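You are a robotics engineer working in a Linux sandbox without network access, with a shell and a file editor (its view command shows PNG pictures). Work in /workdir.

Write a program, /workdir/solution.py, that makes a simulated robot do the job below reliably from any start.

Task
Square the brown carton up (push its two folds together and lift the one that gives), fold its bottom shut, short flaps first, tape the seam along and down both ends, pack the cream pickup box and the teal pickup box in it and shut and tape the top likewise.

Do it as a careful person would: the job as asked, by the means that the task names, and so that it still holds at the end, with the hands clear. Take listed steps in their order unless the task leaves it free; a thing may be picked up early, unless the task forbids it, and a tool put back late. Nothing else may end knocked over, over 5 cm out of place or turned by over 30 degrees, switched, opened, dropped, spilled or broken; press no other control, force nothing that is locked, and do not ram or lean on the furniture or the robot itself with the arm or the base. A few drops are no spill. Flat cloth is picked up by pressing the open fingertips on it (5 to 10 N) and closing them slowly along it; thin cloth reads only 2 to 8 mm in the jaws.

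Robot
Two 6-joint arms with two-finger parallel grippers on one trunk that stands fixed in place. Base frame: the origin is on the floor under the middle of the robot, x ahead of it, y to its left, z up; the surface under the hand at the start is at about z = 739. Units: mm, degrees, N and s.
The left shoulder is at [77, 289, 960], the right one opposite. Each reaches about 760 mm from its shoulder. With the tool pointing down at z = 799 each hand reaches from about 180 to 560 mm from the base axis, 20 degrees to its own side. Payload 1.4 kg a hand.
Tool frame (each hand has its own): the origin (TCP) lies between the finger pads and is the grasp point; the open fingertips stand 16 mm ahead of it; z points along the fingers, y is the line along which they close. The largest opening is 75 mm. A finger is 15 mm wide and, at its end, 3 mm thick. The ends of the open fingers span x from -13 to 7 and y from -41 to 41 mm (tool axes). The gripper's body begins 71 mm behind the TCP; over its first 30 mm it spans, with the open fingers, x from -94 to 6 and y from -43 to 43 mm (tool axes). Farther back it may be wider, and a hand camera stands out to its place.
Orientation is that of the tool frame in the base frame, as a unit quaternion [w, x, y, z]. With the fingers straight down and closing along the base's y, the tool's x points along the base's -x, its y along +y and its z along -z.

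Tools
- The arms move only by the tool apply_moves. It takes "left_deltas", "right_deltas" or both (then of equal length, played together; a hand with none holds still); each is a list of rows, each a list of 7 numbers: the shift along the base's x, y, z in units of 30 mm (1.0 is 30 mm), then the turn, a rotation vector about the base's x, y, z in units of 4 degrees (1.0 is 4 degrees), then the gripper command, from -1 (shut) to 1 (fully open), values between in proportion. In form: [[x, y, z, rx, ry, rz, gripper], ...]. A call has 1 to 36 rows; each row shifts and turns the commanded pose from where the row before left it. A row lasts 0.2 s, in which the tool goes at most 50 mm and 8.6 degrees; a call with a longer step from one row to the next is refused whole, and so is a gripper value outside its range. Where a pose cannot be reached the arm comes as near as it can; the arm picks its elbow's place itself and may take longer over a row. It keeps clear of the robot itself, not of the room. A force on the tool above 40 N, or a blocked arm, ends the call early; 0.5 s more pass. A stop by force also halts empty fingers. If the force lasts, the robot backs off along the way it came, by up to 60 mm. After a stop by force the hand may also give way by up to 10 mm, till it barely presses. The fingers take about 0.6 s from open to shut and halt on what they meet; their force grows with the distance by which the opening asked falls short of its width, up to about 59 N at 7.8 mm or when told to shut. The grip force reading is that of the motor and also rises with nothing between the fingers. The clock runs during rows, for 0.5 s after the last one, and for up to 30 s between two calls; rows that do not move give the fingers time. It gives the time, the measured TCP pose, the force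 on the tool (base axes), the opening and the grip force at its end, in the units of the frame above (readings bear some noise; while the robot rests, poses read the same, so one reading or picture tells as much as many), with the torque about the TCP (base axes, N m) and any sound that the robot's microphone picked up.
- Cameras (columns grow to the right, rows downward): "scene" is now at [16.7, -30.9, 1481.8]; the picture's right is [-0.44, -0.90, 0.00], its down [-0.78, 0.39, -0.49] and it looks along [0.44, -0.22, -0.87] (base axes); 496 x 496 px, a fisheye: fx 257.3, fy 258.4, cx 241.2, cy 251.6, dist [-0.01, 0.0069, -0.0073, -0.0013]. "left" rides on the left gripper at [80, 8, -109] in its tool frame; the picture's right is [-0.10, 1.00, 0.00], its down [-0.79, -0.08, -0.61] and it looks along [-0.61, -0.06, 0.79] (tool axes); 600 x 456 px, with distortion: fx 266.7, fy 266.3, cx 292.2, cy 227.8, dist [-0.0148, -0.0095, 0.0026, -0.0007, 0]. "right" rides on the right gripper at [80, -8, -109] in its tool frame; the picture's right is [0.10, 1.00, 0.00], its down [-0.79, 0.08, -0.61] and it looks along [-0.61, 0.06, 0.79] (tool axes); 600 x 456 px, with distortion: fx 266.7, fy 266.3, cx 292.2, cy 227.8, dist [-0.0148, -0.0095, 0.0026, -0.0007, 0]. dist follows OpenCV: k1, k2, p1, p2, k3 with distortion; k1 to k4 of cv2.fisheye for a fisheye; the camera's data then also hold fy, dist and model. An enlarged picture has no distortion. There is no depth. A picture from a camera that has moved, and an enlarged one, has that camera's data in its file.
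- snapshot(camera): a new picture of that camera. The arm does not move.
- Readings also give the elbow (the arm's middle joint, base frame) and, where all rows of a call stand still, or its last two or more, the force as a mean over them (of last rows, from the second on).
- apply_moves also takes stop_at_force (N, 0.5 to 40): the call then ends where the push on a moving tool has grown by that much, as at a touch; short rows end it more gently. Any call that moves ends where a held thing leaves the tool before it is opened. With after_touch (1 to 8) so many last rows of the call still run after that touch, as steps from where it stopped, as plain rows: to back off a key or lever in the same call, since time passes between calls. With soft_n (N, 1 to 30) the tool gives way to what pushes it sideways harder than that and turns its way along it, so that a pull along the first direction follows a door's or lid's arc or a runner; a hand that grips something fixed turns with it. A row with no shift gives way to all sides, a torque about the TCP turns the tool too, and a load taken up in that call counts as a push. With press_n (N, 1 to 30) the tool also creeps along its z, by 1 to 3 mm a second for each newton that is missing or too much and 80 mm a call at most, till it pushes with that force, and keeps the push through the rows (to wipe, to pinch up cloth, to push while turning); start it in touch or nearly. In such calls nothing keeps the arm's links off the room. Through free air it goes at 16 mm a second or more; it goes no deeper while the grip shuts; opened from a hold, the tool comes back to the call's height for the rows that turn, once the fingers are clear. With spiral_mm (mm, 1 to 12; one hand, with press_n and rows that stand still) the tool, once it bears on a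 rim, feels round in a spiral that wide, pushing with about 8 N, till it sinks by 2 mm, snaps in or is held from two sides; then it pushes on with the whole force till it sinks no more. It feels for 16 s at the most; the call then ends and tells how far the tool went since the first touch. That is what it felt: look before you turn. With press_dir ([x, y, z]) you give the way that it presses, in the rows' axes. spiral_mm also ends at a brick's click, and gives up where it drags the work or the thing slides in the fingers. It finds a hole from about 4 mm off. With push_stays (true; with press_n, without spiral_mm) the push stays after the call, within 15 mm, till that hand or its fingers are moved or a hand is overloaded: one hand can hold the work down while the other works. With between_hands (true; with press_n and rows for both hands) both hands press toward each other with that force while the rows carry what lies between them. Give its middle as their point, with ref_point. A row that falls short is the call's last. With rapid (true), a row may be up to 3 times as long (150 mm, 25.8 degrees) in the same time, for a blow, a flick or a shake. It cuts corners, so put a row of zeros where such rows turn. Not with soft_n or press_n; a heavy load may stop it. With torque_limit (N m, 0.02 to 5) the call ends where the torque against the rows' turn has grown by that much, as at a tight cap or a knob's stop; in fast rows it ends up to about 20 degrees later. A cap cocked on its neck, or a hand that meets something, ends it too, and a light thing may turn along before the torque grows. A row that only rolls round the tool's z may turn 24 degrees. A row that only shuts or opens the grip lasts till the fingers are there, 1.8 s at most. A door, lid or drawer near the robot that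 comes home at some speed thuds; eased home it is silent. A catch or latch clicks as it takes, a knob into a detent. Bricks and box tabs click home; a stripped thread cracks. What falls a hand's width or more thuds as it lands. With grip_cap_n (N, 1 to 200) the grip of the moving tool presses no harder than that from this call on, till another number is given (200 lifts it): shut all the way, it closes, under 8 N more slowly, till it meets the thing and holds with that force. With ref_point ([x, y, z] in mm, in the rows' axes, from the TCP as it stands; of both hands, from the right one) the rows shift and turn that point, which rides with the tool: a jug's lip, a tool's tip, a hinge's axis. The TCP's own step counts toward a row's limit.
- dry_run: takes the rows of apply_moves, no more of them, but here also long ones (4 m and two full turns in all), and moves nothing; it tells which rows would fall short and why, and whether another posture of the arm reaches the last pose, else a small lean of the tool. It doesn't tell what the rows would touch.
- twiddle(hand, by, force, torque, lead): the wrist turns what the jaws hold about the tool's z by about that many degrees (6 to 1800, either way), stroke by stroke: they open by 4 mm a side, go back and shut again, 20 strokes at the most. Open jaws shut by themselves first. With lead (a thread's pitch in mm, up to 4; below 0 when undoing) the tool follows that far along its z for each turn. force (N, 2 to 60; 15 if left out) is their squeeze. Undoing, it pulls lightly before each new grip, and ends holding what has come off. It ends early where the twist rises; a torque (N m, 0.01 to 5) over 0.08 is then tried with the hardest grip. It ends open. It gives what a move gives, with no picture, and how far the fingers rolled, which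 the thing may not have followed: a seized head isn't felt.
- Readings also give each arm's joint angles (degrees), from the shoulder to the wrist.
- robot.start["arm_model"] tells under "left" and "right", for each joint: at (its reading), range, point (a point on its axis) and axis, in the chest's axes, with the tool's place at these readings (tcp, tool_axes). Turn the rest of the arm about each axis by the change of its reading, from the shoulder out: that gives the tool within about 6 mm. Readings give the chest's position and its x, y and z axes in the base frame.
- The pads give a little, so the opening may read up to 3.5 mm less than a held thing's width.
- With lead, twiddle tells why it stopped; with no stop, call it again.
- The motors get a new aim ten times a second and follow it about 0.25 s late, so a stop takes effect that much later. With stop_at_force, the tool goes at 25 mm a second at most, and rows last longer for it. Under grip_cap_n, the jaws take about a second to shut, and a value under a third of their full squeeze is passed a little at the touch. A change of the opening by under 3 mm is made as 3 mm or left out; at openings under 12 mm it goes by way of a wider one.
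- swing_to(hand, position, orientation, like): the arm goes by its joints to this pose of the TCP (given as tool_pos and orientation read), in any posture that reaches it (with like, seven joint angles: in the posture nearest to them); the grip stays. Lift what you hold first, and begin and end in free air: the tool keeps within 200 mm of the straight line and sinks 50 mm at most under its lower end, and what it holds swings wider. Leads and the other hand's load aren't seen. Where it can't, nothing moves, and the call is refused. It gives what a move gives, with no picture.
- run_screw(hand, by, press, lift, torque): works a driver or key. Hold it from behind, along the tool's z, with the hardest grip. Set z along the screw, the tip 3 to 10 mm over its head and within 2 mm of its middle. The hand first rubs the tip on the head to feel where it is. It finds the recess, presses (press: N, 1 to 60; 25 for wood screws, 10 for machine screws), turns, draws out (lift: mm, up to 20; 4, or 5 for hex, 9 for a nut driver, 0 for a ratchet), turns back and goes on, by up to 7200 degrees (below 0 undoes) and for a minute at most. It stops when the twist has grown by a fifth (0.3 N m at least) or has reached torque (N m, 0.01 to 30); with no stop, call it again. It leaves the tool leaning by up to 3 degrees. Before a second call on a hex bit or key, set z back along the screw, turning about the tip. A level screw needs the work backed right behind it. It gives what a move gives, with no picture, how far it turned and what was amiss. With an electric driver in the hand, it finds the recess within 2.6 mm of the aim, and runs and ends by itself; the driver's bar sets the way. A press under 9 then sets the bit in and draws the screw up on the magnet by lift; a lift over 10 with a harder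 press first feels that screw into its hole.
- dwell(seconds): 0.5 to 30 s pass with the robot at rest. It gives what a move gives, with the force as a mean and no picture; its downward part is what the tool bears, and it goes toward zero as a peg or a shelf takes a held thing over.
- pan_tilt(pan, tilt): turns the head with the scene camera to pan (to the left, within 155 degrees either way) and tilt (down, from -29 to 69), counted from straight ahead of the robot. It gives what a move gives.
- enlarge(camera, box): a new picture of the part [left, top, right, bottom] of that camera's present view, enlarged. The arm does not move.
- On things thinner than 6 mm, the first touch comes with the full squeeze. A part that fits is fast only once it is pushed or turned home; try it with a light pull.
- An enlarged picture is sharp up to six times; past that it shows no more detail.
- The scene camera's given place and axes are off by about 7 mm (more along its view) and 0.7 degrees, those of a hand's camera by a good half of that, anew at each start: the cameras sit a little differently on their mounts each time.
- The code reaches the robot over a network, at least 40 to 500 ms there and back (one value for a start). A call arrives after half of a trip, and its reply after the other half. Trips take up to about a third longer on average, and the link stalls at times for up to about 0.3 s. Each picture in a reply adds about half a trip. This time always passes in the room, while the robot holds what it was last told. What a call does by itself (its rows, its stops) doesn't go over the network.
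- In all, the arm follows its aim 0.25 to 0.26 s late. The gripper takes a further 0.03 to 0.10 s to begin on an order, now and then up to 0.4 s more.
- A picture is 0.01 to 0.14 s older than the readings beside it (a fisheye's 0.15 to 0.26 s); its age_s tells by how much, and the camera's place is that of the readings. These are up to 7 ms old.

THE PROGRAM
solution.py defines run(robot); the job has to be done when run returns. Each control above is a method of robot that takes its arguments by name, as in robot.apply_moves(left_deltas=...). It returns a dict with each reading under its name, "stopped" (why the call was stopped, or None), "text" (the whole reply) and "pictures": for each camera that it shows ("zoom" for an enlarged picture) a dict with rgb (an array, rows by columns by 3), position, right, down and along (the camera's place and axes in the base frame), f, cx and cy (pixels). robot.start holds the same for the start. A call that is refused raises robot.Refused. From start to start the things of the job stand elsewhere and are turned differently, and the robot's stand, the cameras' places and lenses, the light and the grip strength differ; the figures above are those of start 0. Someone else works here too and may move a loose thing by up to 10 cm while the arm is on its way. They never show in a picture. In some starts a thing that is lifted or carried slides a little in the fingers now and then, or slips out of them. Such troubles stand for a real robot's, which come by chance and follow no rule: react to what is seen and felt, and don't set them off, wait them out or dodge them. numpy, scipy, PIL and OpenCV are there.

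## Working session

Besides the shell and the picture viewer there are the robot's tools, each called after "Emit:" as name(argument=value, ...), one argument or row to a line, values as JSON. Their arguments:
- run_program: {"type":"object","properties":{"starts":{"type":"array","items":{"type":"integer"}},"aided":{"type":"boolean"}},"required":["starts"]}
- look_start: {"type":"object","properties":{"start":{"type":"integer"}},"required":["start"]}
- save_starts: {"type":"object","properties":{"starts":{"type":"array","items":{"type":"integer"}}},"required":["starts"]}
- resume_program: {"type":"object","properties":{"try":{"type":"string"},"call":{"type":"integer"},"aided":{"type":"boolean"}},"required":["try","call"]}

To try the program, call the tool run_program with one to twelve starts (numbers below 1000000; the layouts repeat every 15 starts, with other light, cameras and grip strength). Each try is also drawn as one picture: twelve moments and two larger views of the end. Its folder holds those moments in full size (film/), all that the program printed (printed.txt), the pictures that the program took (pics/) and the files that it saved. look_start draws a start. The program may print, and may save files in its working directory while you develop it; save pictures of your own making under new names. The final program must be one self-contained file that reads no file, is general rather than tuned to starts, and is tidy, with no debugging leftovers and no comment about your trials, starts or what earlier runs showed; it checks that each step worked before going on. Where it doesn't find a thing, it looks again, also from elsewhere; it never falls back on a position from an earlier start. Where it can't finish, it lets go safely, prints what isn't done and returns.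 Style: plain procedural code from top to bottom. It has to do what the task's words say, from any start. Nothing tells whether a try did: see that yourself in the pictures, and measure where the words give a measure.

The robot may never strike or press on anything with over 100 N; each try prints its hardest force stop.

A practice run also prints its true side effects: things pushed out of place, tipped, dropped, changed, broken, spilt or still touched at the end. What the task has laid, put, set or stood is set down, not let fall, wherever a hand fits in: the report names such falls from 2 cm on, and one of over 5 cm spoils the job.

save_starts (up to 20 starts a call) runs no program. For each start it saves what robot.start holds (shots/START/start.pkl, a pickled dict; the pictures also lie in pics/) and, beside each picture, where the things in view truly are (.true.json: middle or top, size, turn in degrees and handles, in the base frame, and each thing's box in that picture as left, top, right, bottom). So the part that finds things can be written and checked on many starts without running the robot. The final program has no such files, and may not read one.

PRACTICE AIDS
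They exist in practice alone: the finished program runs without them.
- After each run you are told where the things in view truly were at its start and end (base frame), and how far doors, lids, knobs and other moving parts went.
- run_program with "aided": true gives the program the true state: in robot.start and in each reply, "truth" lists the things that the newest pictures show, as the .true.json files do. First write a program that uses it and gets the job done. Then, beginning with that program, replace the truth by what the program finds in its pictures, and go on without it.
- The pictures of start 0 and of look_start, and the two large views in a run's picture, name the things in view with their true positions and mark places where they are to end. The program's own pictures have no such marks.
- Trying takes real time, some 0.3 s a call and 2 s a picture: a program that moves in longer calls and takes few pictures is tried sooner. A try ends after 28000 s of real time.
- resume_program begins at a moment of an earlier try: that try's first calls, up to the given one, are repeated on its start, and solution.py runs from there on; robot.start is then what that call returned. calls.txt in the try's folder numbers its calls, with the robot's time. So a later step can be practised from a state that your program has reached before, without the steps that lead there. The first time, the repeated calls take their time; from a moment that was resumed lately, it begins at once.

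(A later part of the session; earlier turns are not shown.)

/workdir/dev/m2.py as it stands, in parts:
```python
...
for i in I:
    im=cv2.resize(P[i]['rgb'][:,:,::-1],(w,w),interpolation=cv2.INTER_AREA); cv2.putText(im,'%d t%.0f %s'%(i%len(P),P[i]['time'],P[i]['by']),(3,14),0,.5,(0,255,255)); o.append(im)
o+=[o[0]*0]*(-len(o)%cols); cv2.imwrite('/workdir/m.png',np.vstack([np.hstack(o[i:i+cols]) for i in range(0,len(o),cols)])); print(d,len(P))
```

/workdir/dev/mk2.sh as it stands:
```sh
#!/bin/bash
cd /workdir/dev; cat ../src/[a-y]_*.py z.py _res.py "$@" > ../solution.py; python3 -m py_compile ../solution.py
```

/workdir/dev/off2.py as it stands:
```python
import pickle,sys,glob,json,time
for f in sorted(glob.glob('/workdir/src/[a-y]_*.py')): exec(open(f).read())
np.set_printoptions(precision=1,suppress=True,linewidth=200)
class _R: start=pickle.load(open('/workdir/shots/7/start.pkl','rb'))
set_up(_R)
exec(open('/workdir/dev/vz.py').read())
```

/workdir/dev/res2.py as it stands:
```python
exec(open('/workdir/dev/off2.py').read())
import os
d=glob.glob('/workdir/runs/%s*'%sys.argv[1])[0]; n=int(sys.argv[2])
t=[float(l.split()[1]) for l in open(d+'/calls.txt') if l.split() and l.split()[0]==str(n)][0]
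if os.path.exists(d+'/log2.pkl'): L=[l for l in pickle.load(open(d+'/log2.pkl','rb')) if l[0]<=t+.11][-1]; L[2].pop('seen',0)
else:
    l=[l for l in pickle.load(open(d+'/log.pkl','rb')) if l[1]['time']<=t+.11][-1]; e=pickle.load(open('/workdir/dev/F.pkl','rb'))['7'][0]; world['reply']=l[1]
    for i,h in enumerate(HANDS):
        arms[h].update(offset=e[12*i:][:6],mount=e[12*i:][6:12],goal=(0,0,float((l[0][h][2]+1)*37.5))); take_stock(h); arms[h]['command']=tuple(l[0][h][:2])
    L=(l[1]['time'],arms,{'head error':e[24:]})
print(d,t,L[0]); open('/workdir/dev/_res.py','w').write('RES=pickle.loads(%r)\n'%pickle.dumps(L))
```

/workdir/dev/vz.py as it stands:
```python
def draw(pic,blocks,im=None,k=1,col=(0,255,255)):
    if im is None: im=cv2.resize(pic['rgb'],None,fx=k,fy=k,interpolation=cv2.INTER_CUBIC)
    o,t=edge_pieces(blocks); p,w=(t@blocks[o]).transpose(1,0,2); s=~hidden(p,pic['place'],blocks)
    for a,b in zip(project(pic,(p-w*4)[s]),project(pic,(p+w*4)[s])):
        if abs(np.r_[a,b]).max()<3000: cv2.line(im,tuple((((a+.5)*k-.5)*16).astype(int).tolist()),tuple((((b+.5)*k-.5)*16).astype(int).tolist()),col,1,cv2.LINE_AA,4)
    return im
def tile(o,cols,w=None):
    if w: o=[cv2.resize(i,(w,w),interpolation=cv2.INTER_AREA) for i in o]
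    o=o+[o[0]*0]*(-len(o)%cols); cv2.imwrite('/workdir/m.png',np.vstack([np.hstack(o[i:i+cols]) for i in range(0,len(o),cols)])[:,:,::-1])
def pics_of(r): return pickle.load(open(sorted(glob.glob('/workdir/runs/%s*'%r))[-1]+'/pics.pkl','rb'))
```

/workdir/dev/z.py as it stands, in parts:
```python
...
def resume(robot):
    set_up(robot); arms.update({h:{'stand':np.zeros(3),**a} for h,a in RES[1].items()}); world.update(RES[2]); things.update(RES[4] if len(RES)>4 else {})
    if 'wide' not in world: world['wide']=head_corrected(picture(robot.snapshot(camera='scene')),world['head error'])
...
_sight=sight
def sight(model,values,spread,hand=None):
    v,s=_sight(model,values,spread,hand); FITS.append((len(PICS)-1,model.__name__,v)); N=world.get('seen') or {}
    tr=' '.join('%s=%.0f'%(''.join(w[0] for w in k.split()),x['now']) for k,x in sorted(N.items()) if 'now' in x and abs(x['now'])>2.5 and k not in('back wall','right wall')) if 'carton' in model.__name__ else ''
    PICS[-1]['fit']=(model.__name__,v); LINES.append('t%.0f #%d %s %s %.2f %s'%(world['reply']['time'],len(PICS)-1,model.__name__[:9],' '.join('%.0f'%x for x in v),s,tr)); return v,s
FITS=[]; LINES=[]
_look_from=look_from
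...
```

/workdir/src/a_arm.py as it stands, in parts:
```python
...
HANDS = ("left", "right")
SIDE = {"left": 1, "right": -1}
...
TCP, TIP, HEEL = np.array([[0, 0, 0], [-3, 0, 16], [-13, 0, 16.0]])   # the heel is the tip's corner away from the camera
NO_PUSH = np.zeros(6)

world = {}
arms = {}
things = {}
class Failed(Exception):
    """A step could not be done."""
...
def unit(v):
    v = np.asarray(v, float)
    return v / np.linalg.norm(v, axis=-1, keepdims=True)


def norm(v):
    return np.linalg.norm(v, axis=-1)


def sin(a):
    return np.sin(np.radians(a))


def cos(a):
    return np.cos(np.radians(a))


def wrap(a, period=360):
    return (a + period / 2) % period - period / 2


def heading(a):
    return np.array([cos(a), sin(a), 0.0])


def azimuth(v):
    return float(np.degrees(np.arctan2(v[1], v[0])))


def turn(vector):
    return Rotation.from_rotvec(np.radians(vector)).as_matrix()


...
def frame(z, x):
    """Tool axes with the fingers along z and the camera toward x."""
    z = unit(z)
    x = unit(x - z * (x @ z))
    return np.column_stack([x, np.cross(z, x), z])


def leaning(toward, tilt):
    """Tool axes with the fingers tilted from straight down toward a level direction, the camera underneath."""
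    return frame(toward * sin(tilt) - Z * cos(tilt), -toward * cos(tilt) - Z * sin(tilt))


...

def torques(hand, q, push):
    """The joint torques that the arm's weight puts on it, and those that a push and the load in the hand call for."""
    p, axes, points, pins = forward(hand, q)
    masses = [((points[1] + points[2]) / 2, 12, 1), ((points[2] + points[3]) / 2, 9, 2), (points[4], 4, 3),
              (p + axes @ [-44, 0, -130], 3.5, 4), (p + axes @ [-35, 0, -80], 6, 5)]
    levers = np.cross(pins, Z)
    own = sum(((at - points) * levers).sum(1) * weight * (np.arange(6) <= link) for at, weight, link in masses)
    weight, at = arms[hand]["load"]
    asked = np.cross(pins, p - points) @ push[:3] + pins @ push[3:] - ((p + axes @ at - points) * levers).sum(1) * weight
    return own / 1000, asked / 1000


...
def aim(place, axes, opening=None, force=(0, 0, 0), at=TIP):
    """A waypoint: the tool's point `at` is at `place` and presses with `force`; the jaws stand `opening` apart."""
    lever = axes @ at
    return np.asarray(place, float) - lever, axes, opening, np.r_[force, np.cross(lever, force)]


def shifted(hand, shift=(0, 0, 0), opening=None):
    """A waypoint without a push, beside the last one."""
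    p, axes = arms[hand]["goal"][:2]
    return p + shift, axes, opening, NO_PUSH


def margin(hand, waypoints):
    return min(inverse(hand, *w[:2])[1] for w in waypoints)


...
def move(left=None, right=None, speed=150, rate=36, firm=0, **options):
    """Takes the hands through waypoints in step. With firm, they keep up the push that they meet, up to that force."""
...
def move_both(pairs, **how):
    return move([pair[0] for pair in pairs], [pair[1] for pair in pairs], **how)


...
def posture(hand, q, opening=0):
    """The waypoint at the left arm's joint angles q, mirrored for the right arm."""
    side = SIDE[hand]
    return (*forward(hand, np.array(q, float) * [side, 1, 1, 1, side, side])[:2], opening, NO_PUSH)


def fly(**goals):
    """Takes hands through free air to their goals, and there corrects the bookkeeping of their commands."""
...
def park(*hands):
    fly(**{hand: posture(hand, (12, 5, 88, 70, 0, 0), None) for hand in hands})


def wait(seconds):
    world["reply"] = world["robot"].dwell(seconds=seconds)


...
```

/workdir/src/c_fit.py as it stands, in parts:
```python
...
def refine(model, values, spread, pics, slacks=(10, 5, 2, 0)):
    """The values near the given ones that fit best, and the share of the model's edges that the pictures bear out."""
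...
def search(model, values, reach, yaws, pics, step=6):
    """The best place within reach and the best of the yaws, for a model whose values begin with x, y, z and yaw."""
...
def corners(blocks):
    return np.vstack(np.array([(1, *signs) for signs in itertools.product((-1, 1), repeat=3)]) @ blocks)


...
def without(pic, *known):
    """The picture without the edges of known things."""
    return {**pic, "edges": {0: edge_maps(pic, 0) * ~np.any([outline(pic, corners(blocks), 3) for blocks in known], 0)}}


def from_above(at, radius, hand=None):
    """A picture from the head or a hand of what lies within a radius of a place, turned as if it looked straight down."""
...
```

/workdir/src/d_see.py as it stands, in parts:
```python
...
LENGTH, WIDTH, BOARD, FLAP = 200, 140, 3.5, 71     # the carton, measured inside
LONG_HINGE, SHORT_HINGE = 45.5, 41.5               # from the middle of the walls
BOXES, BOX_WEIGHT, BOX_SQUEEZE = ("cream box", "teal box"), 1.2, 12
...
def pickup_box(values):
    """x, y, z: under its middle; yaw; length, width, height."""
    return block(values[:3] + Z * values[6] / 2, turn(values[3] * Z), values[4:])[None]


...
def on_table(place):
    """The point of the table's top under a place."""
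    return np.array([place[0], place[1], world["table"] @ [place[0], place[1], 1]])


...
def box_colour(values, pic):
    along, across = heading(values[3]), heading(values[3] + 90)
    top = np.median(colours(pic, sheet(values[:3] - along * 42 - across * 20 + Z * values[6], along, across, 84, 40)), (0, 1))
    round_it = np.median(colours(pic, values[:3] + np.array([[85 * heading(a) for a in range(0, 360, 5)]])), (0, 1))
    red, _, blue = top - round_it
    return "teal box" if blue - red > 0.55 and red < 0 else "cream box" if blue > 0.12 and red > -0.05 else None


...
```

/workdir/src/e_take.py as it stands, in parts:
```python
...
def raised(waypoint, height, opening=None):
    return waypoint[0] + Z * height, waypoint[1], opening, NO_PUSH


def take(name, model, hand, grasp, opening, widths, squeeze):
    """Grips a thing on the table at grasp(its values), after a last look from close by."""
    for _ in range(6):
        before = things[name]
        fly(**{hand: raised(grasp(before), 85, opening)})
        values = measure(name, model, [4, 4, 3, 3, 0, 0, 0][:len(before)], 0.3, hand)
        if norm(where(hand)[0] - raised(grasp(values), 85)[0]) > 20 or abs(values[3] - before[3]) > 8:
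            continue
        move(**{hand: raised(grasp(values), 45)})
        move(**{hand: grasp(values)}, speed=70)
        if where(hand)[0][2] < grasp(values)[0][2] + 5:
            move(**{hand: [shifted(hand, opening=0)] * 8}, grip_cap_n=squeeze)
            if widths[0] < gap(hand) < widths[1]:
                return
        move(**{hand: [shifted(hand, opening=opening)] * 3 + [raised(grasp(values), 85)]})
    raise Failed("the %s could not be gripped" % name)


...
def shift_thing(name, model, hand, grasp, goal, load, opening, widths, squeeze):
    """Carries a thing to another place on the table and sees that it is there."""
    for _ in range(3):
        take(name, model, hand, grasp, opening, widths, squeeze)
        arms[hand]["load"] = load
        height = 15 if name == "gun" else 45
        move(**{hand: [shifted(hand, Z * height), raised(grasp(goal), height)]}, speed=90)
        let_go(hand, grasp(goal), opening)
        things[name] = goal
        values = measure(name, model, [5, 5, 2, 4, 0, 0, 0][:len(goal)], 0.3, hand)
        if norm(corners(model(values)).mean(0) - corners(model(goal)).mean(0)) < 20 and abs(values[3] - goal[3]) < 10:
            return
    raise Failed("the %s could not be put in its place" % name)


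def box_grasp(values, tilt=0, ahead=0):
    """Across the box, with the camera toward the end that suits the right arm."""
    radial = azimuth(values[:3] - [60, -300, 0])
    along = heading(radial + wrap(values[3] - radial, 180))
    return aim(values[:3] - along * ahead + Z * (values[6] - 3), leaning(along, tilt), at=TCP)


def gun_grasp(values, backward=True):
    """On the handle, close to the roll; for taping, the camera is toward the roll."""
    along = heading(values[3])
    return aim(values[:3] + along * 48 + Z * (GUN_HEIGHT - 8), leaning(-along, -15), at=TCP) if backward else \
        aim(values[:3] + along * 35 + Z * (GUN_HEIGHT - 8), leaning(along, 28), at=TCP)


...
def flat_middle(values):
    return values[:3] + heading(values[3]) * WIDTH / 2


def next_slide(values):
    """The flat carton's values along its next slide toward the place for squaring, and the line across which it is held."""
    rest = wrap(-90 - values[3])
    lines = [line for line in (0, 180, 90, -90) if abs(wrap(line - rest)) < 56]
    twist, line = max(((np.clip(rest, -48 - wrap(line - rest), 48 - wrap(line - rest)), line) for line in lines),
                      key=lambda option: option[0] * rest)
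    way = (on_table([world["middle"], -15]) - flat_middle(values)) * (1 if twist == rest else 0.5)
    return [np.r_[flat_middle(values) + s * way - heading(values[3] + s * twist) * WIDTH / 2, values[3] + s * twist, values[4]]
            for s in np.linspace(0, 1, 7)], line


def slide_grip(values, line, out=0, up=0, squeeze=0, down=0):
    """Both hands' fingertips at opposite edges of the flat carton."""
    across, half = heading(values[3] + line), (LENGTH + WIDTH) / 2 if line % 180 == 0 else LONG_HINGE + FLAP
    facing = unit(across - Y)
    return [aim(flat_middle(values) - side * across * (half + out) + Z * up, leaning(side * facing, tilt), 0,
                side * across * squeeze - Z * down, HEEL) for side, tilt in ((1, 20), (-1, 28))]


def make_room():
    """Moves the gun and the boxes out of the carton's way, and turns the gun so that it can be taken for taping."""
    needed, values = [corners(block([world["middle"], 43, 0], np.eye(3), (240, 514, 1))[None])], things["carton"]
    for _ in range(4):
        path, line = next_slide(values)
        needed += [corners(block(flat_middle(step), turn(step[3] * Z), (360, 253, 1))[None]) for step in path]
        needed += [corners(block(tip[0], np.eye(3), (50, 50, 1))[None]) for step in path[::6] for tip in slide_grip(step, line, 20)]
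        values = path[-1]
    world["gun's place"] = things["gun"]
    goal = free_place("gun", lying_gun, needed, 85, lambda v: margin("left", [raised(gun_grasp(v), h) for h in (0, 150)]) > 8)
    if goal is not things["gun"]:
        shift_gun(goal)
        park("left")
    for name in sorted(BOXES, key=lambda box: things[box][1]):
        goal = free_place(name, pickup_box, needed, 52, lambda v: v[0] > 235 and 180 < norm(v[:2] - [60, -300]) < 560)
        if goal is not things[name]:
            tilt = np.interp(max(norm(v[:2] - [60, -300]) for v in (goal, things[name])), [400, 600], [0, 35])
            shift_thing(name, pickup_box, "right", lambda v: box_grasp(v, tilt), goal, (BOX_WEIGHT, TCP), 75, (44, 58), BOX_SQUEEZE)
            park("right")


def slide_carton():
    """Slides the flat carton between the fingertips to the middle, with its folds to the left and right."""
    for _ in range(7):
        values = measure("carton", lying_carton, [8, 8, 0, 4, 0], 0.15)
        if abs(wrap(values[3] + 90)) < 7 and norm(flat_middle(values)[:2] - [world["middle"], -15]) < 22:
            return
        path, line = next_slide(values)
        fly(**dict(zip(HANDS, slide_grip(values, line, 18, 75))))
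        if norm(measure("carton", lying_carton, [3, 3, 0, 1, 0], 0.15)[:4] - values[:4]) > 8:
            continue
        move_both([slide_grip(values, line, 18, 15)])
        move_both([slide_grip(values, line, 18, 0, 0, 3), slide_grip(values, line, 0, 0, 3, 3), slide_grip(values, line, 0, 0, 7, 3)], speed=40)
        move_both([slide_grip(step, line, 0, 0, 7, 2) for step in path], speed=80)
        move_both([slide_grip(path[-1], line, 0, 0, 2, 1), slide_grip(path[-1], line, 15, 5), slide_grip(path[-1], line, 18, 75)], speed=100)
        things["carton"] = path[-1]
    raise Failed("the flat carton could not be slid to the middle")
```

Emit:
run_program(
  starts=[7,12,11],
  aided=true,
)

```text
start 7: the program ran to its end; ended at 193 s after 123 calls; force stops 1, the hardest at 40 N; side effects: none; picture: runs/052_start7/film.png
truly, at the start (base frame, mm): cream pickup box middle [253.0, -195.0, 755.0], turned -36.0 degrees; brown carton inside top [299.0, 141.0, 811.0], turned -77.0 degrees; teal pickup box middle [374.0, -220.0, 755.0], turned -57.0 degrees; brown carton left wall middle [331.0, 179.0, 746.0], turned to 2.0 degrees (shut 90.0, open 0.0); brown carton left bottom flap middle [255.0, 162.0, 746.0], turned to 0.0 degrees (shut 90.0, open 0.0); brown carton front bottom flap middle [258.0, 132.0, 740.0], turned to 0.0 degrees (shut 90.0, open 0.0); brown carton left top flap middle [406.0, 197.0, 746.0], turned to 0.0 degrees (shut 90.0, open 0.0); brown carton front top flap middle [417.0, 168.0, 740.0], turned to 0.0 degrees (shut 90.0, open 0.0); brown carton back wall middle [369.0, 14.0, 748.0], turned to 178.0 degrees (shut 90.0, open 0.0); brown carton back bottom flap middle [290.0, -5.0, 748.0], turned to 0.0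 degrees (shut 90.0, open 0.0); brown carton back top flap middle [449.0, 32.0, 748.0], turned to 0.0 degrees (shut 90.0, open 0.0); carton leaflet middle [648.0, -24.0, 871.0], turned -101.0 degrees; red tape gun middle [413.0, 458.0, 767.0], turned -29.0 degrees; green jack plug middle [481.0, -459.0, 780.0], turned -93.0 degrees
truly, at the end (base frame, mm): brown carton middle [390.0, 68.0, 740.0], turned -90.0 degrees; cream pickup box middle [252.0, -197.0, 755.0], turned -35.0 degrees; brown carton inside top [351.0, 68.0, 811.0], turned -90.0 degrees; teal pickup box middle [251.0, -316.0, 755.0], turned -46.0 degrees; red tape gun middle [413.0, 458.0, 767.0], turned -29.0 degrees; green jack plug middle [481.0, -459.0, 780.0], turned -93.0 degrees; yellow jack plug middle [478.0, -519.0, 780.0], turned -93.0 degrees; red jack plug middle [475.0, -579.0, 780.0], turned -93.0 degrees; brown carton right wall middle [391.0, -102.0, 742.0], turned to 2.0 degrees (shut 90.0, open 0.0); brown carton left wall middle [390.0, 98.0, 746.0], turned to 2.0 degrees (shut 90.0, open 0.0); brown carton right top flap middle [469.0, -101.0, 742.0], turned to -0.0 degrees (shut 90.0, open 0.0); brown carton left bottom flap middle [313.0, 98.0, 746.0], turned to 0.0 degrees (shut 90.0, open 0.0); brown carton left top flap middle [468.0, 99.0, 746.0], turned to 0.0 degrees (shut 90.0, open 0.0); brown carton back wall middle [391.0, -72.0, 748.0], turned to 178.0 degrees (shut 90.0, open 0.0); brown carton back bottom flap middle [310.0, -72.0, 748.0], turned to 0.0 degrees (shut 90.0, open 0.0); brown carton back top flap middle [473.0, -71.0, 748.0], turned to 0.0 degrees (shut 90.0, open 0.0)
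truly, parts that move: brown carton left wall turns from 90 (shut) to 0 (open) degrees: 2 at the start, 2 to 2 on the way, 2 at the end; brown carton left bottom flap turns from 90 (shut) to 0 (open) degrees: 0 at the start, 0 to 0 on the way, 0 at the end; brown carton front bottom flap turns from 90 (shut) to 0 (open) degrees: 0 at the start, 0 to 0 on the way, 0 at the end; brown carton left top flap turns from 90 (shut) to 0 (open) degrees: 0 at the start, 0 to 0 on the way, 0 at the end; brown carton front top flap turns from 90 (shut) to 0 (open) degrees: 0 at the start, 0 to 0 on the way, 0 at the end; brown carton back wall turns from 90 (shut) to 0 (open) degrees: 178 at the start, 178 to 178 on the way, 178 at the end; brown carton back bottom flap turns from 90 (shut) to 0 (open) degrees: 0 at the start, 0 to 0 on the way, 0 at the end; brown carton back top flap turns from 90 (shut) to 0 (open) degrees: 0 at the start, 0 to 0 on the way, 0 at the end

start 12: the program ran to its end; ended at 189 s after 117 calls; force stops 0; side effects: none; picture: runs/052_start12/film.png
truly, at the start (base frame, mm): brown carton middle [443.0, 45.0, 736.0], turned -7.0 degrees; cream pickup box middle [455.0, -342.0, 752.0], turned -180.0 degrees; brown carton inside top [438.0, 6.0, 808.0], turned -7.0 degrees; teal pickup box middle [573.0, -234.0, 752.0], turned 100.0 degrees; brown carton left wall middle [413.0, 49.0, 743.0], turned to 2.0 degrees (shut 90.0, open 0.0); brown carton left top flap middle [423.0, 125.0, 743.0], turned to 0.0 degrees (shut 90.0, open 0.0); brown carton front top flap middle [453.0, 126.0, 736.0], turned to 0.0 degrees (shut 90.0, open 0.0); brown carton left bottom flap middle [404.0, -28.0, 743.0], turned to 0.0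 degrees (shut 90.0, open 0.0); brown carton front bottom flap middle [433.0, -36.0, 736.0], turned to 0.0 degrees (shut 90.0, open 0.0); brown carton back wall middle [582.0, 28.0, 745.0], turned to 178.0 degrees (shut 90.0, open 0.0); brown carton back top flap middle [592.0, 108.0, 745.0], turned to 0.0 degrees (shut 90.0, open 0.0); brown carton back bottom flap middle [572.0, -53.0, 745.0], turned to 0.0 degrees (shut 90.0, open 0.0); red tape gun middle [519.0, 301.0, 764.0], turned -1.0 degrees; brown carton right bottom flap middle [602.0, -53.0, 739.0], turned to -0.0 degrees (shut 90.0, open 0.0); green jack plug middle [592.0, -498.0, 777.0], turned -92.0 degrees; yellow jack plug middle [590.0, -558.0, 777.0], turned -92.0 degrees
truly, at the end (base frame, mm): brown carton middle [434.0, 51.0, 736.0], turned -89.0 degrees; cream pickup box middle [455.0, -342.0, 752.0], turned -180.0 degrees; brown carton inside top [395.0, 50.0, 808.0], turned -89.0 degrees; teal pickup box middle [584.0, -251.0, 752.0], turned 101.0 degrees; red tape gun middle [568.0, 358.0, 764.0], turned -48.0 degrees; green jack plug middle [592.0, -498.0, 777.0], turned -92.0 degrees; brown carton right bottom flap middle [361.0, -121.0, 739.0], turned to -0.0 degrees (shut 90.0, open 0.0); yellow jack plug middle [590.0, -558.0, 777.0], turned -92.0 degrees; brown carton right wall middle [438.0, -120.0, 739.0], turned to 2.0 degrees (shut 90.0, open 0.0); brown carton back bottom flap middle [356.0, -91.0, 745.0], turned to 0.5 degrees (shut 90.0, open 0.0); brown carton back wall middle [438.0, -89.0, 745.0], turned to 178.0 degrees (shut 90.0, open 0.0); brown carton left bottom flap middle [356.0, 79.0, 742.0], turned to 0.3 degrees (shut 90.0, open 0.0); brown carton right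 top flap middle [516.0, -118.0, 739.0], turned to -0.0 degrees (shut 90.0, open 0.0); brown carton left wall middle [434.0, 81.0, 743.0], turned to 2.0 degrees (shut 90.0, open 0.0); red jack plug middle [588.0, -618.0, 777.0], turned -92.0 degrees; brown carton back top flap middle [519.0, -87.0, 745.0], turned to 0.4 degrees (shut 90.0, open 0.0)
truly, parts that move: brown carton left wall turns from 90 (shut) to 0 (open) degrees: 2 at the start, 2 to 2 on the way, 2 at the end; brown carton left top flap turns from 90 (shut) to 0 (open) degrees: 0 at the start, 0 to 0 on the way, 0 at the end; brown carton front top flap turns from 90 (shut) to 0 (open) degrees: 0 at the start, 0 to 0.1 on the way, 0 at the end; brown carton left bottom flap turns from 90 (shut) to 0 (open) degrees: 0 at the start, 0 to 0.4 on the way, 0.3 at the end; brown carton front bottom flap turns from 90 (shut) to 0 (open) degrees: 0 at the start, -0.1 to 0.1 on the way, 0 at the end; brown carton back wall turns from 90 (shut) to 0 (open) degrees: 178 at the start, 178 to 178 on the way, 178 at the end; brown carton back top flap turns from 90 (shut) to 0 (open) degrees: 0 at the start, 0 to 0.6 on the way, 0.4 at the end; brown carton back bottom flap turns from 90 (shut) to 0 (open) degrees: 0 at the start, -0.1 to 0.7 on the way, 0.5 at the end

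start 11: the program ran to its end; ended at 193 s after 102 calls; force stops 0; side effects: none; picture: runs/052_start11/film.png
truly, at the start (base frame, mm): cream pickup box middle [391.0, -1.0, 760.0], turned -2.0 degrees; brown carton inside top [371.0, 292.0, 817.0], turned -88.0 degrees; teal pickup box middle [495.0, -67.0, 760.0], turned -79.0 degrees; brown carton left bottom flap middle [332.0, 321.0, 752.0], turned to 0.0 degrees (shut 90.0, open 0.0); brown carton front bottom flap middle [329.0, 290.0, 745.0], turned to 0.0 degrees (shut 90.0, open 0.0); brown carton left wall middle [409.0, 323.0, 752.0], turned to 2.0 degrees (shut 90.0, open 0.0); brown carton back bottom flap middle [333.0, 151.0, 754.0], turned to 0.0 degrees (shut 90.0, open 0.0); brown carton left top flap middle [487.0, 325.0, 752.0], turned to 0.0 degrees (shut 90.0, open 0.0); brown carton front top flap middle [492.0, 295.0, 745.0], turned to 0.0 degrees (shut 90.0, open 0.0); brown carton back wall middle [414.0, 153.0, 754.0], turned to 178.0 degrees (shut 90.0, open 0.0); brown carton right bottom flap middle [338.0, 121.0, 748.0], turned to -0.0 degrees (shut 90.0, open 0.0); yellow jack plug middle [567.0, -383.0, 785.0], turned -88.0 degrees; green jack plug middle [565.0, -323.0, 785.0], turned -88.0 degrees; red jack plug middle [568.0, -443.0, 785.0], turned -88.0 degrees; red tape gun middle [427.0, 550.0, 772.0], turned -8.0 degrees; brown carton back top flap middle [495.0, 155.0, 754.0], turned to 0.0 degrees (shut 90.0, open 0.0)
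truly, at the end (base frame, mm): brown carton middle [437.0, 69.0, 745.0], turned -92.0 degrees; cream pickup box middle [336.0, -255.0, 760.0], turned -2.0 degrees; brown carton inside top [397.0, 71.0, 817.0], turned -92.0 degrees; teal pickup box middle [580.0, -88.0, 760.0], turned -90.0 degrees; yellow jack plug middle [567.0, -383.0, 785.0], turned -88.0 degrees; green jack plug middle [565.0, -323.0, 785.0], turned -88.0 degrees; red tape gun middle [415.0, 547.0, 772.0], turned -19.0 degrees; red jack plug middle [568.0, -443.0, 785.0], turned -88.0 degrees; brown carton left bottom flap middle [361.0, 103.0, 752.0], turned to 0.0 degrees (shut 90.0, open 0.0); brown carton left wall middle [438.0, 99.0, 752.0], turned to 2.0 degrees (shut 90.0, open 0.0); brown carton right bottom flap middle [352.0, -97.0, 748.0], turned to -0.0 degrees (shut 90.0, open 0.0); brown carton right wall middle [429.0, -101.0, 748.0], turned to 2.0 degrees (shut 90.0, open 0.0); brown carton right top flap middle [507.0, -104.0, 748.0], turned to -0.0 degrees (shut 90.0, open 0.0); brown carton left top flap middle [515.0, 96.0, 752.0], turned to 0.0 degrees (shut 90.0, open 0.0); brown carton back wall middle [431.0, -71.0, 754.0], turned to 178.0 degrees (shut 90.0, open 0.0); brown carton back bottom flap middle [349.0, -67.0, 754.0], turned to 0.0 degrees (shut 90.0, open 0.0)
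truly, parts that move: brown carton left bottom flap turns from 90 (shut) to 0 (open) degrees: 0 at the start, 0 to 0 on the way, 0 at the end; brown carton front bottom flap turns from 90 (shut) to 0 (open) degrees: 0 at the start, 0 to 0 on the way, 0 at the end; brown carton left wall turns from 90 (shut) to 0 (open) degrees: 2 at the start, 2 to 2 on the way, 2 at the end; brown carton back bottom flap turns from 90 (shut) to 0 (open) degrees: 0 at the start, 0 to 0 on the way, 0 at the end; brown carton left top flap turns from 90 (shut) to 0 (open) degrees: 0 at the start, 0 to 0 on the way, 0 at the end; brown carton front top flap turns from 90 (shut) to 0 (open) degrees: 0 at the start, 0 to 0 on the way, 0 at the end; brown carton back wall turns from 90 (shut) to 0 (open) degrees: 178 at the start, 178 to 178 on the way, 178 at the end; brown carton right bottom flap turns from 90 (shut) to 0 (open) degrees: -0 at the start, -0 to -0 on the way, -0 at the end
```

```bash
cd /workdir; tail -n 30 runs/052*/lines.txt
```

```text
==> runs/052_start11/lines.txt <==
{'leaflet': array([665.2, 242.4, 730.3,   1.4,  31.1]), 'carton': array([396.8, 294.3, 733.1, -88.9,   2. ]), 'gun': array([323.7, 548.4, 733.5,  -9.4]), 'teal box': array([482.2, -65.9, 733.9, -79. ,  96.8,  51.3,  32.6]), 'cream box': array([378.9,   0.3, 735.6,  -1.7,  96.9,  52.6,  33.7])} [ -0.   -0.  739.1] 410.0
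t92 #8 lying_gun 324 545 734 -8 0.48 
t107 #10 lying_gun 312 560 736 -19 0.49 
t118 #13 pickup_bo 482 -66 734 -79 97 51 33 0.73 
!!! reach (-6, 'right', 1, array([ 20.,  77.,  21.,  73.,  26., -69.])) [('make_room', 896), ('shift_thing', 786)]
!!! reach (-3, 'right', 0, array([ 20.,  79.,  21.,  71.,  26., -69.])) [('shift_thing', 787), ('let_go', 774)]
!!! reach (0, 'right', 0, array([ 20.,  81.,  21.,  69.,  26., -69.])) [('shift_thing', 787), ('let_go', 775)]
!!! reach (-14, 'right', 6, array([ 20.,  72.,  21.,  77.,  26., -69.])) [('shift_thing', 787), ('let_go', 777)]
t136 #15 pickup_bo 576 -78 738 -90 97 51 33 0.49 
!!! reach (-1, 'right', 0, array([ 17.,  69.,  21.,  80.,  24., -62.])) [('park', 277), ('fly', 268)]
t147 #18 pickup_bo 380 1 734 -2 97 53 34 0.54 
t166 #20 pickup_bo 323 -253 736 -1 97 53 34 0.60 
t170 #21 lying_car 397 294 733 -89 2 0.43 
t176 #22 lying_car 397 294 733 -89 2 0.44 
t187 #23 lying_car 422 71 735 -92 2 0.39 

==> runs/052_start12/lines.txt <==
{'leaflet': array([707.2, -31.4, 719.7, -12.9,  28.9]), 'carton': array([434. ,  46. , 731.2,  -6.8,   2. ]), 'gun': array([420.1, 285.9, 727.6,  -1.1]), 'teal box': array([ 565.9, -232.3,  727.4,  -79.3,   92.9,   49.9,   32.5]), 'cream box': array([ 448.3, -340.5,  726.9,    0.4,   93. ,   50.7,   34.4])} [ -0.    0.  729.3] 410.0
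t80 #8 lying_gun 422 287 725 -1 0.55 
t94 #10 lying_gun 489 417 724 -51 0.52 
t102 #14 pickup_bo 562 -231 733 -80 93 50 33 0.52 
t116 #16 pickup_bo 578 -247 726 -79 93 50 33 0.57 
t120 #17 lying_car 434 46 731 -7 2 0.35 
t126 #18 lying_car 435 46 731 -7 2 0.34 
!!! reach (-15, 'left', 2, array([-18.,  76.,  21.,  86., -20.,  96.])) [('slide_carton', 913), ('move_both', 251)]
t136 #19 lying_car 411 54 730 -32 2 0.34 
!!! reach (-7, 'left', 0, array([-18.,  75.,  21.,  86., -20.,  96.])) [('slide_carton', 907), ('fly', 268)]
t139 #20 lying_car 411 54 730 -32 2 0.35 
!!! reach (-2, 'left', 2, array([-20.,  75.,  21.,  85., -20.,  94.])) [('slide_carton', 913), ('move_both', 251)]
t147 #21 lying_car 403 37 729 -35 2 0.35 
!!! reach (-80, 'right', 4, array([  13.,   78.,   21.,   89.,   27., -106.])) [('slide_carton', 907), ('fly', 268)]
t151 #22 lying_car 402 38 729 -35 2 0.36 
!!! reach (-77, 'right', 0, array([  13.,   80.,   21.,   86.,   27., -106.])) [('slide_carton', 910), ('move_both', 251)]
!!! reach (-74, 'right', 0, array([  13.,   84.,   21.,   83.,   27., -106.])) [('slide_carton', 911), ('move_both', 251)]
!!! reach (-61, 'right', 0, array([  15.,   85.,   21.,   81.,   27., -105.])) [('slide_carton', 912), ('move_both', 251)]
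t161 #23 lying_car 532 51 728 -98 2 0.37 
t164 #24 lying_car 532 51 728 -98 2 0.37 
t173 #25 lying_car 432 55 728 -89 2 0.38 
t176 #26 lying_car 432 55 728 -89 2 0.38 
t184 #27 lying_car 429 52 728 -89 2 0.41 

==> runs/052_start7/lines.txt <==
{'leaflet': array([546.2, -10.4, 731. , -10.1,  30.2]), 'carton': array([322.8, 145.7, 733.9, -76.9,   2. ]), 'gun': array([314.5, 483.9, 728.9, -28.5]), 'teal box': array([ 362.1, -225.4,  734.1,  -57.2,   95.2,   51.6,   33.7]), 'cream box': array([ 240.3, -200.2,  735.6,  -35.6,   97.1,   52.3,   34.2])} [ -0.  -0. 736.] 358.0116022024498
t80 #9 pickup_bo 362 -225 733 -57 95 52 34 0.53 
t95 #11 pickup_bo 324 -307 735 -58 95 52 34 0.59 
t103 #14 pickup_bo 241 -200 735 -36 97 52 34 0.27 
t107 #16 pickup_bo 324 -307 735 -57 97 52 34 0.63 
t112 #18 pickup_bo 326 -307 733 -57 97 52 34 0.43 
t126 #20 pickup_bo 240 -321 735 -44 97 52 34 0.44 
t130 #21 lying_car 326 147 734 -77 2 0.37 
t135 #22 lying_car 326 147 734 -77 2 0.36 
t144 #23 lying_car 353 81 733 -87 2 0.38 
t147 #24 lying_car 356 81 733 -87 2 0.39 
t155 #25 lying_car 353 81 733 -87 2 0.39 
t158 #26 lying_car 357 81 733 -87 2 0.38 
t166 #27 lying_car 356 80 733 -88 2 0.37 
t168 #28 lying_car 356 80 733 -88 2 0.39 
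  !! stopped in row 6 (right hand): the force on the tool passed its limit at 40 N (the readings are from after the stop); the commanded pose is now the measured one
t177 #29 lying_car 359 80 733 -88 2 0.36 
t180 #30 lying_car 359 80 733 -88 2 0.36 
t188 #31 lying_car 376 64 733 -90 2 0.40 
```

```bash
cd /workdir/dev; cat > m3.py <<'E'
exec(open('/workdir/dev/off2.py').read())
P=pics_of(sys.argv[1]); cols,w=int(sys.argv[2]),int(sys.argv[3]); o=[]
for i in map(int,sys.argv[4:]):
    p=P[i]; im=p['rgb'].copy(); f=p.get('fit') or (P[i+1].get('fit') if p['by'] in HANDS and i+1<len(P) else None)
    if f and f[0] in globals(): draw(p,globals()[f[0]](f[1]),im)
    cv2.putText(im,'%d t%.0f %s'%(i%len(P),p['time'],p['by']),(3,18),0,.7,(255,255,0),2); o.append(im)
tile(o,cols,w)
E
python3 m3.py 052_start7 4 330 8 13 14 29
```

```text
(no output)
```

View /workdir/m.png

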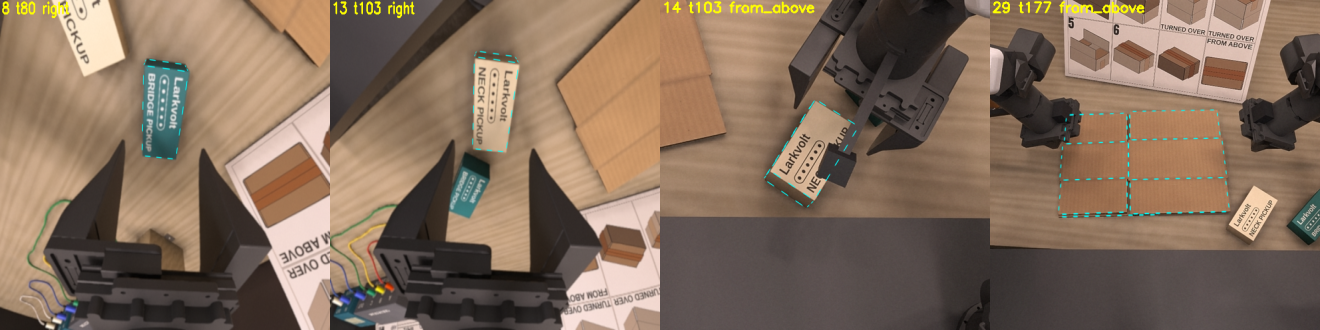

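```bash
cd /workdir; python3 - <<'E'
s=open('src/d_see.py').read()
s=s[:s.index('def sight')]+'''def sight(model, values, spread, hand=None, known=()):
    """Fits a model to a new picture, both where it is expected and wherever it may have been moved to."""
    points = corners(model(values))
    middle = points.mean(0)
    pic = from_above(middle, norm(points - middle).max() + 90, hand)
    stayed, share = refine(model, values, spread, [pic])
    moved = search(model, stayed, 130, values[3] + np.arange(-45, 46, 5), [without(pic, *known)])
    if norm(moved[:2] - stayed[:2]) > 6 or abs(moved[3] - stayed[3]) > 4:
        moved, better = refine(model, np.r_[moved[:4], values[4:]], spread, [pic])
        if better > 1.15 * share:
            return moved, better, pic
    return stayed, share, pic


def measure(name, model, spread, hand=None):
    """Brings a thing's values up to date. If it is not seen, the free hands make way and the head looks again."""
    for _ in range(3):
        known = [pickup_box(things[box]) for box in BOXES if box != name and name in BOXES]
        values, share, pic = sight(model, things[name], spread, hand, known)
        if share > (0.2 if name == "carton" else 0.3):
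            seen = BOXES[box_colour(values, pic) == BOXES[1]] if name in BOXES else name
            things[seen] = values
            if seen == name:
                return values
        park(*[h for h in HANDS if not arms[h]["goal"][3].any() and not arms[h]["load"][0]])
        hand = None
    raise Failed("the %s was lost from sight" % name)


'''
open('src/d_see.py','w').write(s)
s=open('src/e_take.py').read().replace(", 0.3, hand)",", hand)").replace(", 0.15)",")").replace("    for _ in range(6):\n        before","    for _ in range(6):\n        before")
s=s.replace("[4, 4, 3, 3, 0, 0, 0]","[5, 5, 1.5, 3, 0, 0, 0]").replace("[5, 5, 2, 4, 0, 0, 0]","[5, 5, 0, 4, 0, 0, 0]")
a=s.index('    facing = unit(across - Y)'); b=s.index('def make_room')
s=s[:a]+'''    grip = []
    for hand, side in SIDE.items():
        edge = flat_middle(values) - side * across * half
        away = from_shoulder(hand, edge)
        axes = frame(leaning(unit(away), np.interp(norm(away), [370, 560], [10, 50]))[:, 2], side * (Y - across))
        grip.append(aim(edge - side * across * out + Z * up, axes, 0, side * across * squeeze - Z * down, HEEL))
    return grip


'''+s[b:]
s=s.replace("azimuth(values[:3] - [60, -300, 0])",'azimuth(from_shoulder("right", values))').replace("norm(v[:2] - [60, -300])",'norm(from_shoulder("right", v))')
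s=s.replace('''        move_both([slide_grip(step, line, 0, 0, 7, 2) for step in path], speed=80)
''','''        move_both([slide_grip(step, line, 0, 0, 7, 1.5) for step in path], speed=80)
''')
a=s.index('def box_grasp'); b=s.index('def gun_grasp')
s=s[:a]+'''def box_grasp(values, tilt=0):
    """Across the box, with the camera toward the end that suits the right arm."""
    radial = azimuth(from_shoulder("right", values))
    return aim(values[:3] + Z * (values[6] - 3), leaning(heading(radial + wrap(values[3] - radial, 180)), tilt), at=TCP)


def shift_box(name, goal):
    tilt = max(range(0, 41, 8), key=lambda t: min(20, margin("right", [raised(box_grasp(things[name], t), h) for h in (0, 85)])))
    shift_thing(name, pickup_box, "right", lambda values: box_grasp(values, tilt), goal, (BOX_WEIGHT, TCP), 75, (44, 58), BOX_SQUEEZE)


'''+s[b:]
a=s.index('            tilt = np.interp(max'); b=s.index('            park("right")')
s=s[:a]+'            shift_box(name, goal)\n'+s[b:]
s=s.replace("< 560)","< 470)")
open('src/e_take.py','w').write(s)
s=open('src/a_arm.py').read().replace('''def torques(''','''def from_shoulder(hand, place):
    return np.array([place[0] - 60, place[1] - 300 * SIDE[hand], 0])


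def torques(''')
open('src/a_arm.py','w').write(s)
s=open('dev/z.py').read().replace("def sight(model,values,spread,hand=None):\n    v,s=_sight(model,values,spread,hand)","def sight(model,*a):\n    v,s,p=_sight(model,*a)").replace("return v,s\n","return v,s,p\n"); open('dev/z.py','w').write(s)
E
cat > src/f_square.py <<'E'
# ---------------------------------------------------------------- squaring the carton and standing it up

def lying_frame(values):
    """The lower wall's left and right edges, the directions along and across it, and tool axes that close along it."""
    along, across = heading(values[3]), heading(values[3] + 90)
    return values[:3] - along * LENGTH / 2, values[:3] + along * LENGTH / 2, along, across, leaning(across, 0)


def left_stop(values, push, down, tilt=42, out=3, up=-1):
    """The left fingertips on the table against the left fold."""
    fold, _, along, across, axes = lying_frame(values)
    return aim(fold - along * out + Z * up, turn(-tilt * across) @ axes, 0, along * push - Z * down)


def part_layers(values, squeeze):
    """Pushes the folds together and lifts the right one, which gives."""
    _, pivot, along, across, axes = lying_frame(values)

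    def on_fold(angle, push, out=3, up=0):
        fold = pivot + turn(-angle * across) @ along * WIDTH
        return aim(fold + along * out + Z * (3 + up - min(20, angle / 3)), turn((5 + 0.4 * angle) * across) @ axes, 0, -along * push)

    fly(left=left_stop(values, 0, 0, out=18, up=70), right=on_fold(0, 0, 18, 70))
    if norm(measure("carton", lying_carton, [3, 3, 0, 1, 0])[:4] - values[:4]) > 8:
        return
    move(left_stop(values, 0, 0, out=15, up=20), on_fold(0, 0, 15, 20))
    move(left_stop(values, 0, 1, out=15), on_fold(0, 0, 15, -2), speed=40)
    move(left_stop(values, 4, 4), on_fold(0, 4), speed=30)
    move_both([(left_stop(values, f, 4 + f / 5), on_fold(0, f)) for f in np.linspace(6, squeeze, 6)])
    move(left_stop(values, squeeze, 8), on_fold(0, squeeze, up=30), speed=30)
    move_both([(left_stop(values, f + 1, 5), on_fold(angle, f)) for angle, f in ((18, 12), (30, 6), (45, 3), (62, 2))], speed=40)
    wait(1)
    move([left_stop(values, 0, 0), left_stop(values, 0, 0, out=18, up=70)],
         [on_fold(40, 0), on_fold(30, 0, 25, 10), on_fold(30, 0, 30, 60)], speed=70)
    things["carton"][4] = 25


def overbend(values, seconds):
    """Swings the upper wall over past square, with its edge between the right fingers, so that it springs back to square."""
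    _, pivot, along, across, axes = lying_frame(values)

    def astride(angle, push=0, down=0, up=0, out=0):
        corner = pivot + Z * 6 + turn(-angle * across) @ along * WIDTH
        tilt = np.interp(angle, [115, 165], [30, 3])
        beyond = np.interp(angle, [60, 90, 115], [-52, -40, -30]) + 25 * cos(tilt)
        return aim(corner + along * (out + beyond) + Z * (up - 25 * sin(tilt)), turn(tilt * across) @ axes, 50,
                   -along * push - Z * down, TIP + 25 * Y)

    start = min(values[4], 95)
    fly(left=left_stop(values, 0, 0, 56, 25, 50), right=astride(start, up=50, out=25))
    if norm(measure("carton", lying_carton, [3, 3, 0, 1, 2])[:4] - values[:4]) > 8:
        return
    move([left_stop(values, 0, 1, 56, 18), left_stop(values, 0, 4, 56, 6)], astride(start, up=5, out=15), speed=60)
    for angle, push, down, up in ((35, 1, 0, 5), (50, 3, 0, 3), (65, 4, 1, 0), (80, 5, 3, 0), (95, 5, 5, 0), (105, 4, 8, 0),
                                  (115, 2.5, 10, 0), (122, 0.5, 11, 0)):
        if angle > start:
            move(left_stop(values, push, 4, 56, 5), astride(angle, push, down, up), speed=60)
    move(left=left_stop(values, 0, 0, 56, 130, 130))
    move(right=[astride(angle, 0, down) for angle, down in ((128, 9), (135, 9), (150, 7), (165, 7))], speed=40)
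    wait(seconds)
    move(right=[astride(angle, 0, max(0, angle / 15 - 6)) for angle in range(150, 70, -15)], speed=45)
    move(right=astride(70, up=60, out=40), speed=80)
    things["carton"][4] = 88


def wall_angle():
    """Measures the lying carton, whatever its walls' angle."""
    values = things["carton"]
    pic = from_above(values[:3] + heading(values[3]) * 40 + Z * 70, 260)
    options = [np.r_[values[:4], angle] for angle in (2, 15, 30, 45, 60, 75, 90, 105)]
    things["carton"] = max((refine(lying_carton, option, [8, 8, 0, 3, 6], [pic], (10, 4)) for option in options), key=lambda fit: fit[1])[0]
    return measure("carton", lying_carton, [3, 3, 0, 1, 2])[4]


def square_up():
    for attempt in range(9):
        angle = wall_angle()
        if abs(angle - 90) < 5:
            return
        if angle < 12 or off_middle(things["carton"]) > 1.8:
            slide_carton()
        if angle < 12:
            part_layers(things["carton"], 20 + attempt % 3 * 2)
        else:
            overbend(things["carton"], 4)
    raise Failed("the carton could not be squared up")


def stand_up():
    """Takes the lying carton by the upper flap at its near end and stands it on its far end."""
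    values = things["carton"]
    _, _, along, across, _ = lying_frame(values)
    edge, axes = values[:3] + across * (LONG_HINGE + FLAP), frame(turn(30 * Z) @ across, along)
    way = on_table([world["middle"], 0]) - edge - across * (WIDTH / 2 + BOARD)

    def on_flap(angle, opening, shift=0):
        rim, held = edge + turn(-angle * along) @ (Z * 145 - across * 233), turn(-max(angle, 35) * along)
        return aim(rim + held @ (across * 22 + Z * opening / 2) + shift, held @ axes, opening, at=TCP)

    fly(left=posture("left", PARK), right=on_flap(0, 75, along * 100 - across * 40 + Z * 50))
    if norm(measure("carton", lying_carton, [3, 3, 0, 1, 2])[:4] - values[:4]) > 8:
        return
    move(right=[on_flap(0, 75, along * 20 - across * 45 - Z * 12), on_flap(0, 75, -Z * 12)])
    move(right=[on_flap(*step) for step in ((5, 75), (15, 65), (25, 45), (32, 25), (35, 0), (35, 0), (35, 0))], speed=80, grip_cap_n=200)
    move(right=[on_flap(35 + 55 * s, 0, way * s + Z * 14) for s in np.linspace(0, 1, 8)])
    move(right=on_flap(90, 0, way - Z * 3), speed=40)
    move(right=[shifted("right", opening=36)] * 3 + [shifted("right", -arms["right"]["goal"][1][:, 2] * 70)])
    things["carton"] = np.r_[on_table([world["middle"], 0]) + Z * (LONG_HINGE + FLAP), values[3] + 180, 90, np.zeros(8)]


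E
python3 - <<'E'
s=open('/workdir/src/a_arm.py').read().replace("posture(hand, (12, 5, 88, 70, 0, 0), None)","posture(hand, PARK, None)").replace("NO_PUSH = np.zeros(6)\n","NO_PUSH = np.zeros(6)\nPARK = (12, 5, 88, 70, 0, 0)\n"); open('/workdir/src/a_arm.py','w').write(s)
s=open('/workdir/src/e_take.py').read().replace('''        if abs(wrap(values[3] + 90)) < 7 and norm(flat_middle(values)[:2] - [world["middle"], -15]) < 22:
''','''        if off_middle(values) < 1:
''').replace('''def slide_carton''','''def off_middle(values):
    """How far the lying carton is from the place for squaring; up to 1 will do."""
    return max(abs(wrap(values[3] + 90)) / 7, norm(flat_middle(values)[:2] - [world["middle"], -15]) / 22)


def slide_carton''').replace('on_table([world["middle"], -15]) - flat','on_table([world["middle"], -22]) - flat')
open('/workdir/src/e_take.py','w').write(s)
E
cd dev; python3 res2.py 052_start12 117; cat > f7.py <<'E'
def main(robot):
    resume(robot); square_up(); stand_up(); park(*HANDS); measure('carton',standing_carton,[10,10,0,5,3]+[3]*8)
E
./mk2.sh f7.py; cat > ln.sh <<'E'
#!/bin/bash
cd /workdir/runs; r=${1:-$(ls | tail -1 | cut -c1-3)}; for d in $r*; do echo "== $d"; tail -n ${2:-40} $d/lines.txt | cut -c1-${3:-170}; done
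E
chmod +x ln.sh
```

```text
/workdir/runs/052_start12 188.5 188.5
```

Emit:
resume_program(
  try="052_start12",
  call=117,
  aided=true,
)

```text
start 12: the program ran to its end; ended at 270 s after 43 calls; force stops 0; side effects: none; picture: runs/053_start12/film.png
truly, at the start (base frame, mm): brown carton middle [443.0, 45.0, 736.0], turned -7.0 degrees; cream pickup box middle [455.0, -342.0, 752.0], turned -180.0 degrees; brown carton inside top [438.0, 6.0, 808.0], turned -7.0 degrees; teal pickup box middle [573.0, -234.0, 752.0], turned 100.0 degrees; brown carton left wall middle [413.0, 49.0, 743.0], turned to 2.0 degrees (shut 90.0, open 0.0); brown carton left top flap middle [423.0, 125.0, 743.0], turned to 0.0 degrees (shut 90.0, open 0.0); brown carton front top flap middle [453.0, 126.0, 736.0], turned to 0.0 degrees (shut 90.0, open 0.0); brown carton left bottom flap middle [404.0, -28.0, 743.0], turned to 0.0 degrees (shut 90.0, open 0.0); brown carton front bottom flap middle [433.0, -36.0, 736.0], turned to 0.0 degrees (shut 90.0, open 0.0); brown carton back wall middle [582.0, 28.0, 745.0], turned to 178.0 degrees (shut 90.0, open 0.0); brown carton back top flap middle [592.0, 108.0, 745.0], turned to 0.0 degrees (shut 90.0, open 0.0); brown carton back bottom flap middle [572.0, -53.0, 745.0], turned to 0.0 degrees (shut 90.0, open 0.0); red tape gun middle [519.0, 301.0, 764.0], turned -1.0 degrees; brown carton right bottom flap middle [602.0, -53.0, 739.0], turned to -0.0 degrees (shut 90.0, open 0.0); green jack plug middle [592.0, -498.0, 777.0], turned -92.0 degrees; yellow jack plug middle [590.0, -558.0, 777.0], turned -92.0 degrees
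truly, at the end (base frame, mm): brown carton middle [405.0, 120.0, 736.0], turned -89.0 degrees; cream pickup box middle [455.0, -342.0, 752.0], turned -180.0 degrees; brown carton inside top [365.0, 120.0, 808.0], turned -89.0 degrees; teal pickup box middle [584.0, -251.0, 752.0], turned 101.0 degrees; brown carton left wall middle [404.0, 180.0, 796.0], turned to 53.5 degrees (shut 90.0, open 0.0); brown carton left bottom flap middle [327.0, 179.0, 796.0], turned to 0.3 degrees (shut 90.0, open 0.0); brown carton left top flap middle [482.0, 181.0, 796.0], turned to 0.0 degrees (shut 90.0, open 0.0); red tape gun middle [568.0, 358.0, 764.0], turned -48.0 degrees; green jack plug middle [592.0, -498.0, 777.0], turned -92.0 degrees; brown carton back wall middle [406.0, 37.0, 853.0], turned to 126.5 degrees (shut 90.0, open 0.0); brown carton back bottom flap middle [324.0, 36.0, 852.0], turned to 0.5 degrees (shut 90.0, open 0.0); yellow jack plug middle [590.0, -558.0, 777.0], turned -92.0 degrees; brown carton front bottom flap middle [323.0, 119.0, 737.0], turned to 1.1 degrees (shut 90.0, open 0.0); brown carton back top flap middle [487.0, 38.0, 853.0], turned to -0.1 degrees (shut 90.0, open 0.0); brown carton front top flap middle [486.0, 121.0, 736.0], turned to 0.2 degrees (shut 90.0, open 0.0); red jack plug middle [588.0, -618.0, 777.0], turned -92.0 degrees
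truly, parts that move: brown carton left wall turns from 90 (shut) to 0 (open) degrees: 2 at the start, 2 to 135 on the way, 53.5 at the end; brown carton left top flap turns from 90 (shut) to 0 (open) degrees: 0 at the start, 0 to 0 on the way, 0 at the end; brown carton front top flap turns from 90 (shut) to 0 (open) degrees: 0 at the start, 0 to 0.2 on the way, 0.2 at the end; brown carton left bottom flap turns from 90 (shut) to 0 (open) degrees: 0 at the start, 0 to 0.4 on the way, 0.3 at the end; brown carton front bottom flap turns from 90 (shut) to 0 (open) degrees: 0 at the start, -0.1 to 1.1 on the way, 1.1 at the end; brown carton back wall turns from 90 (shut) to 0 (open) degrees: 178 at the start, 45 to 178 on the way, 126.5 at the end; brown carton back top flap turns from 90 (shut) to 0 (open) degrees: 0 at the start, -0.1 to 0.6 on the way, -0.1 at the end; brown carton back bottom flap turns from 90 (shut) to 0 (open) degrees: 0 at the start, -0.1 to 0.7 on the way, 0.5 at the end
File "solution.py", line 603, in carton_blocks
    for up, angle in ((Z, flaps[i]), (-Z, flaps[4 + i])):
                          ~~~~~^^^
IndexError: index 0 is out of bounds for axis 0 with size 0
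```

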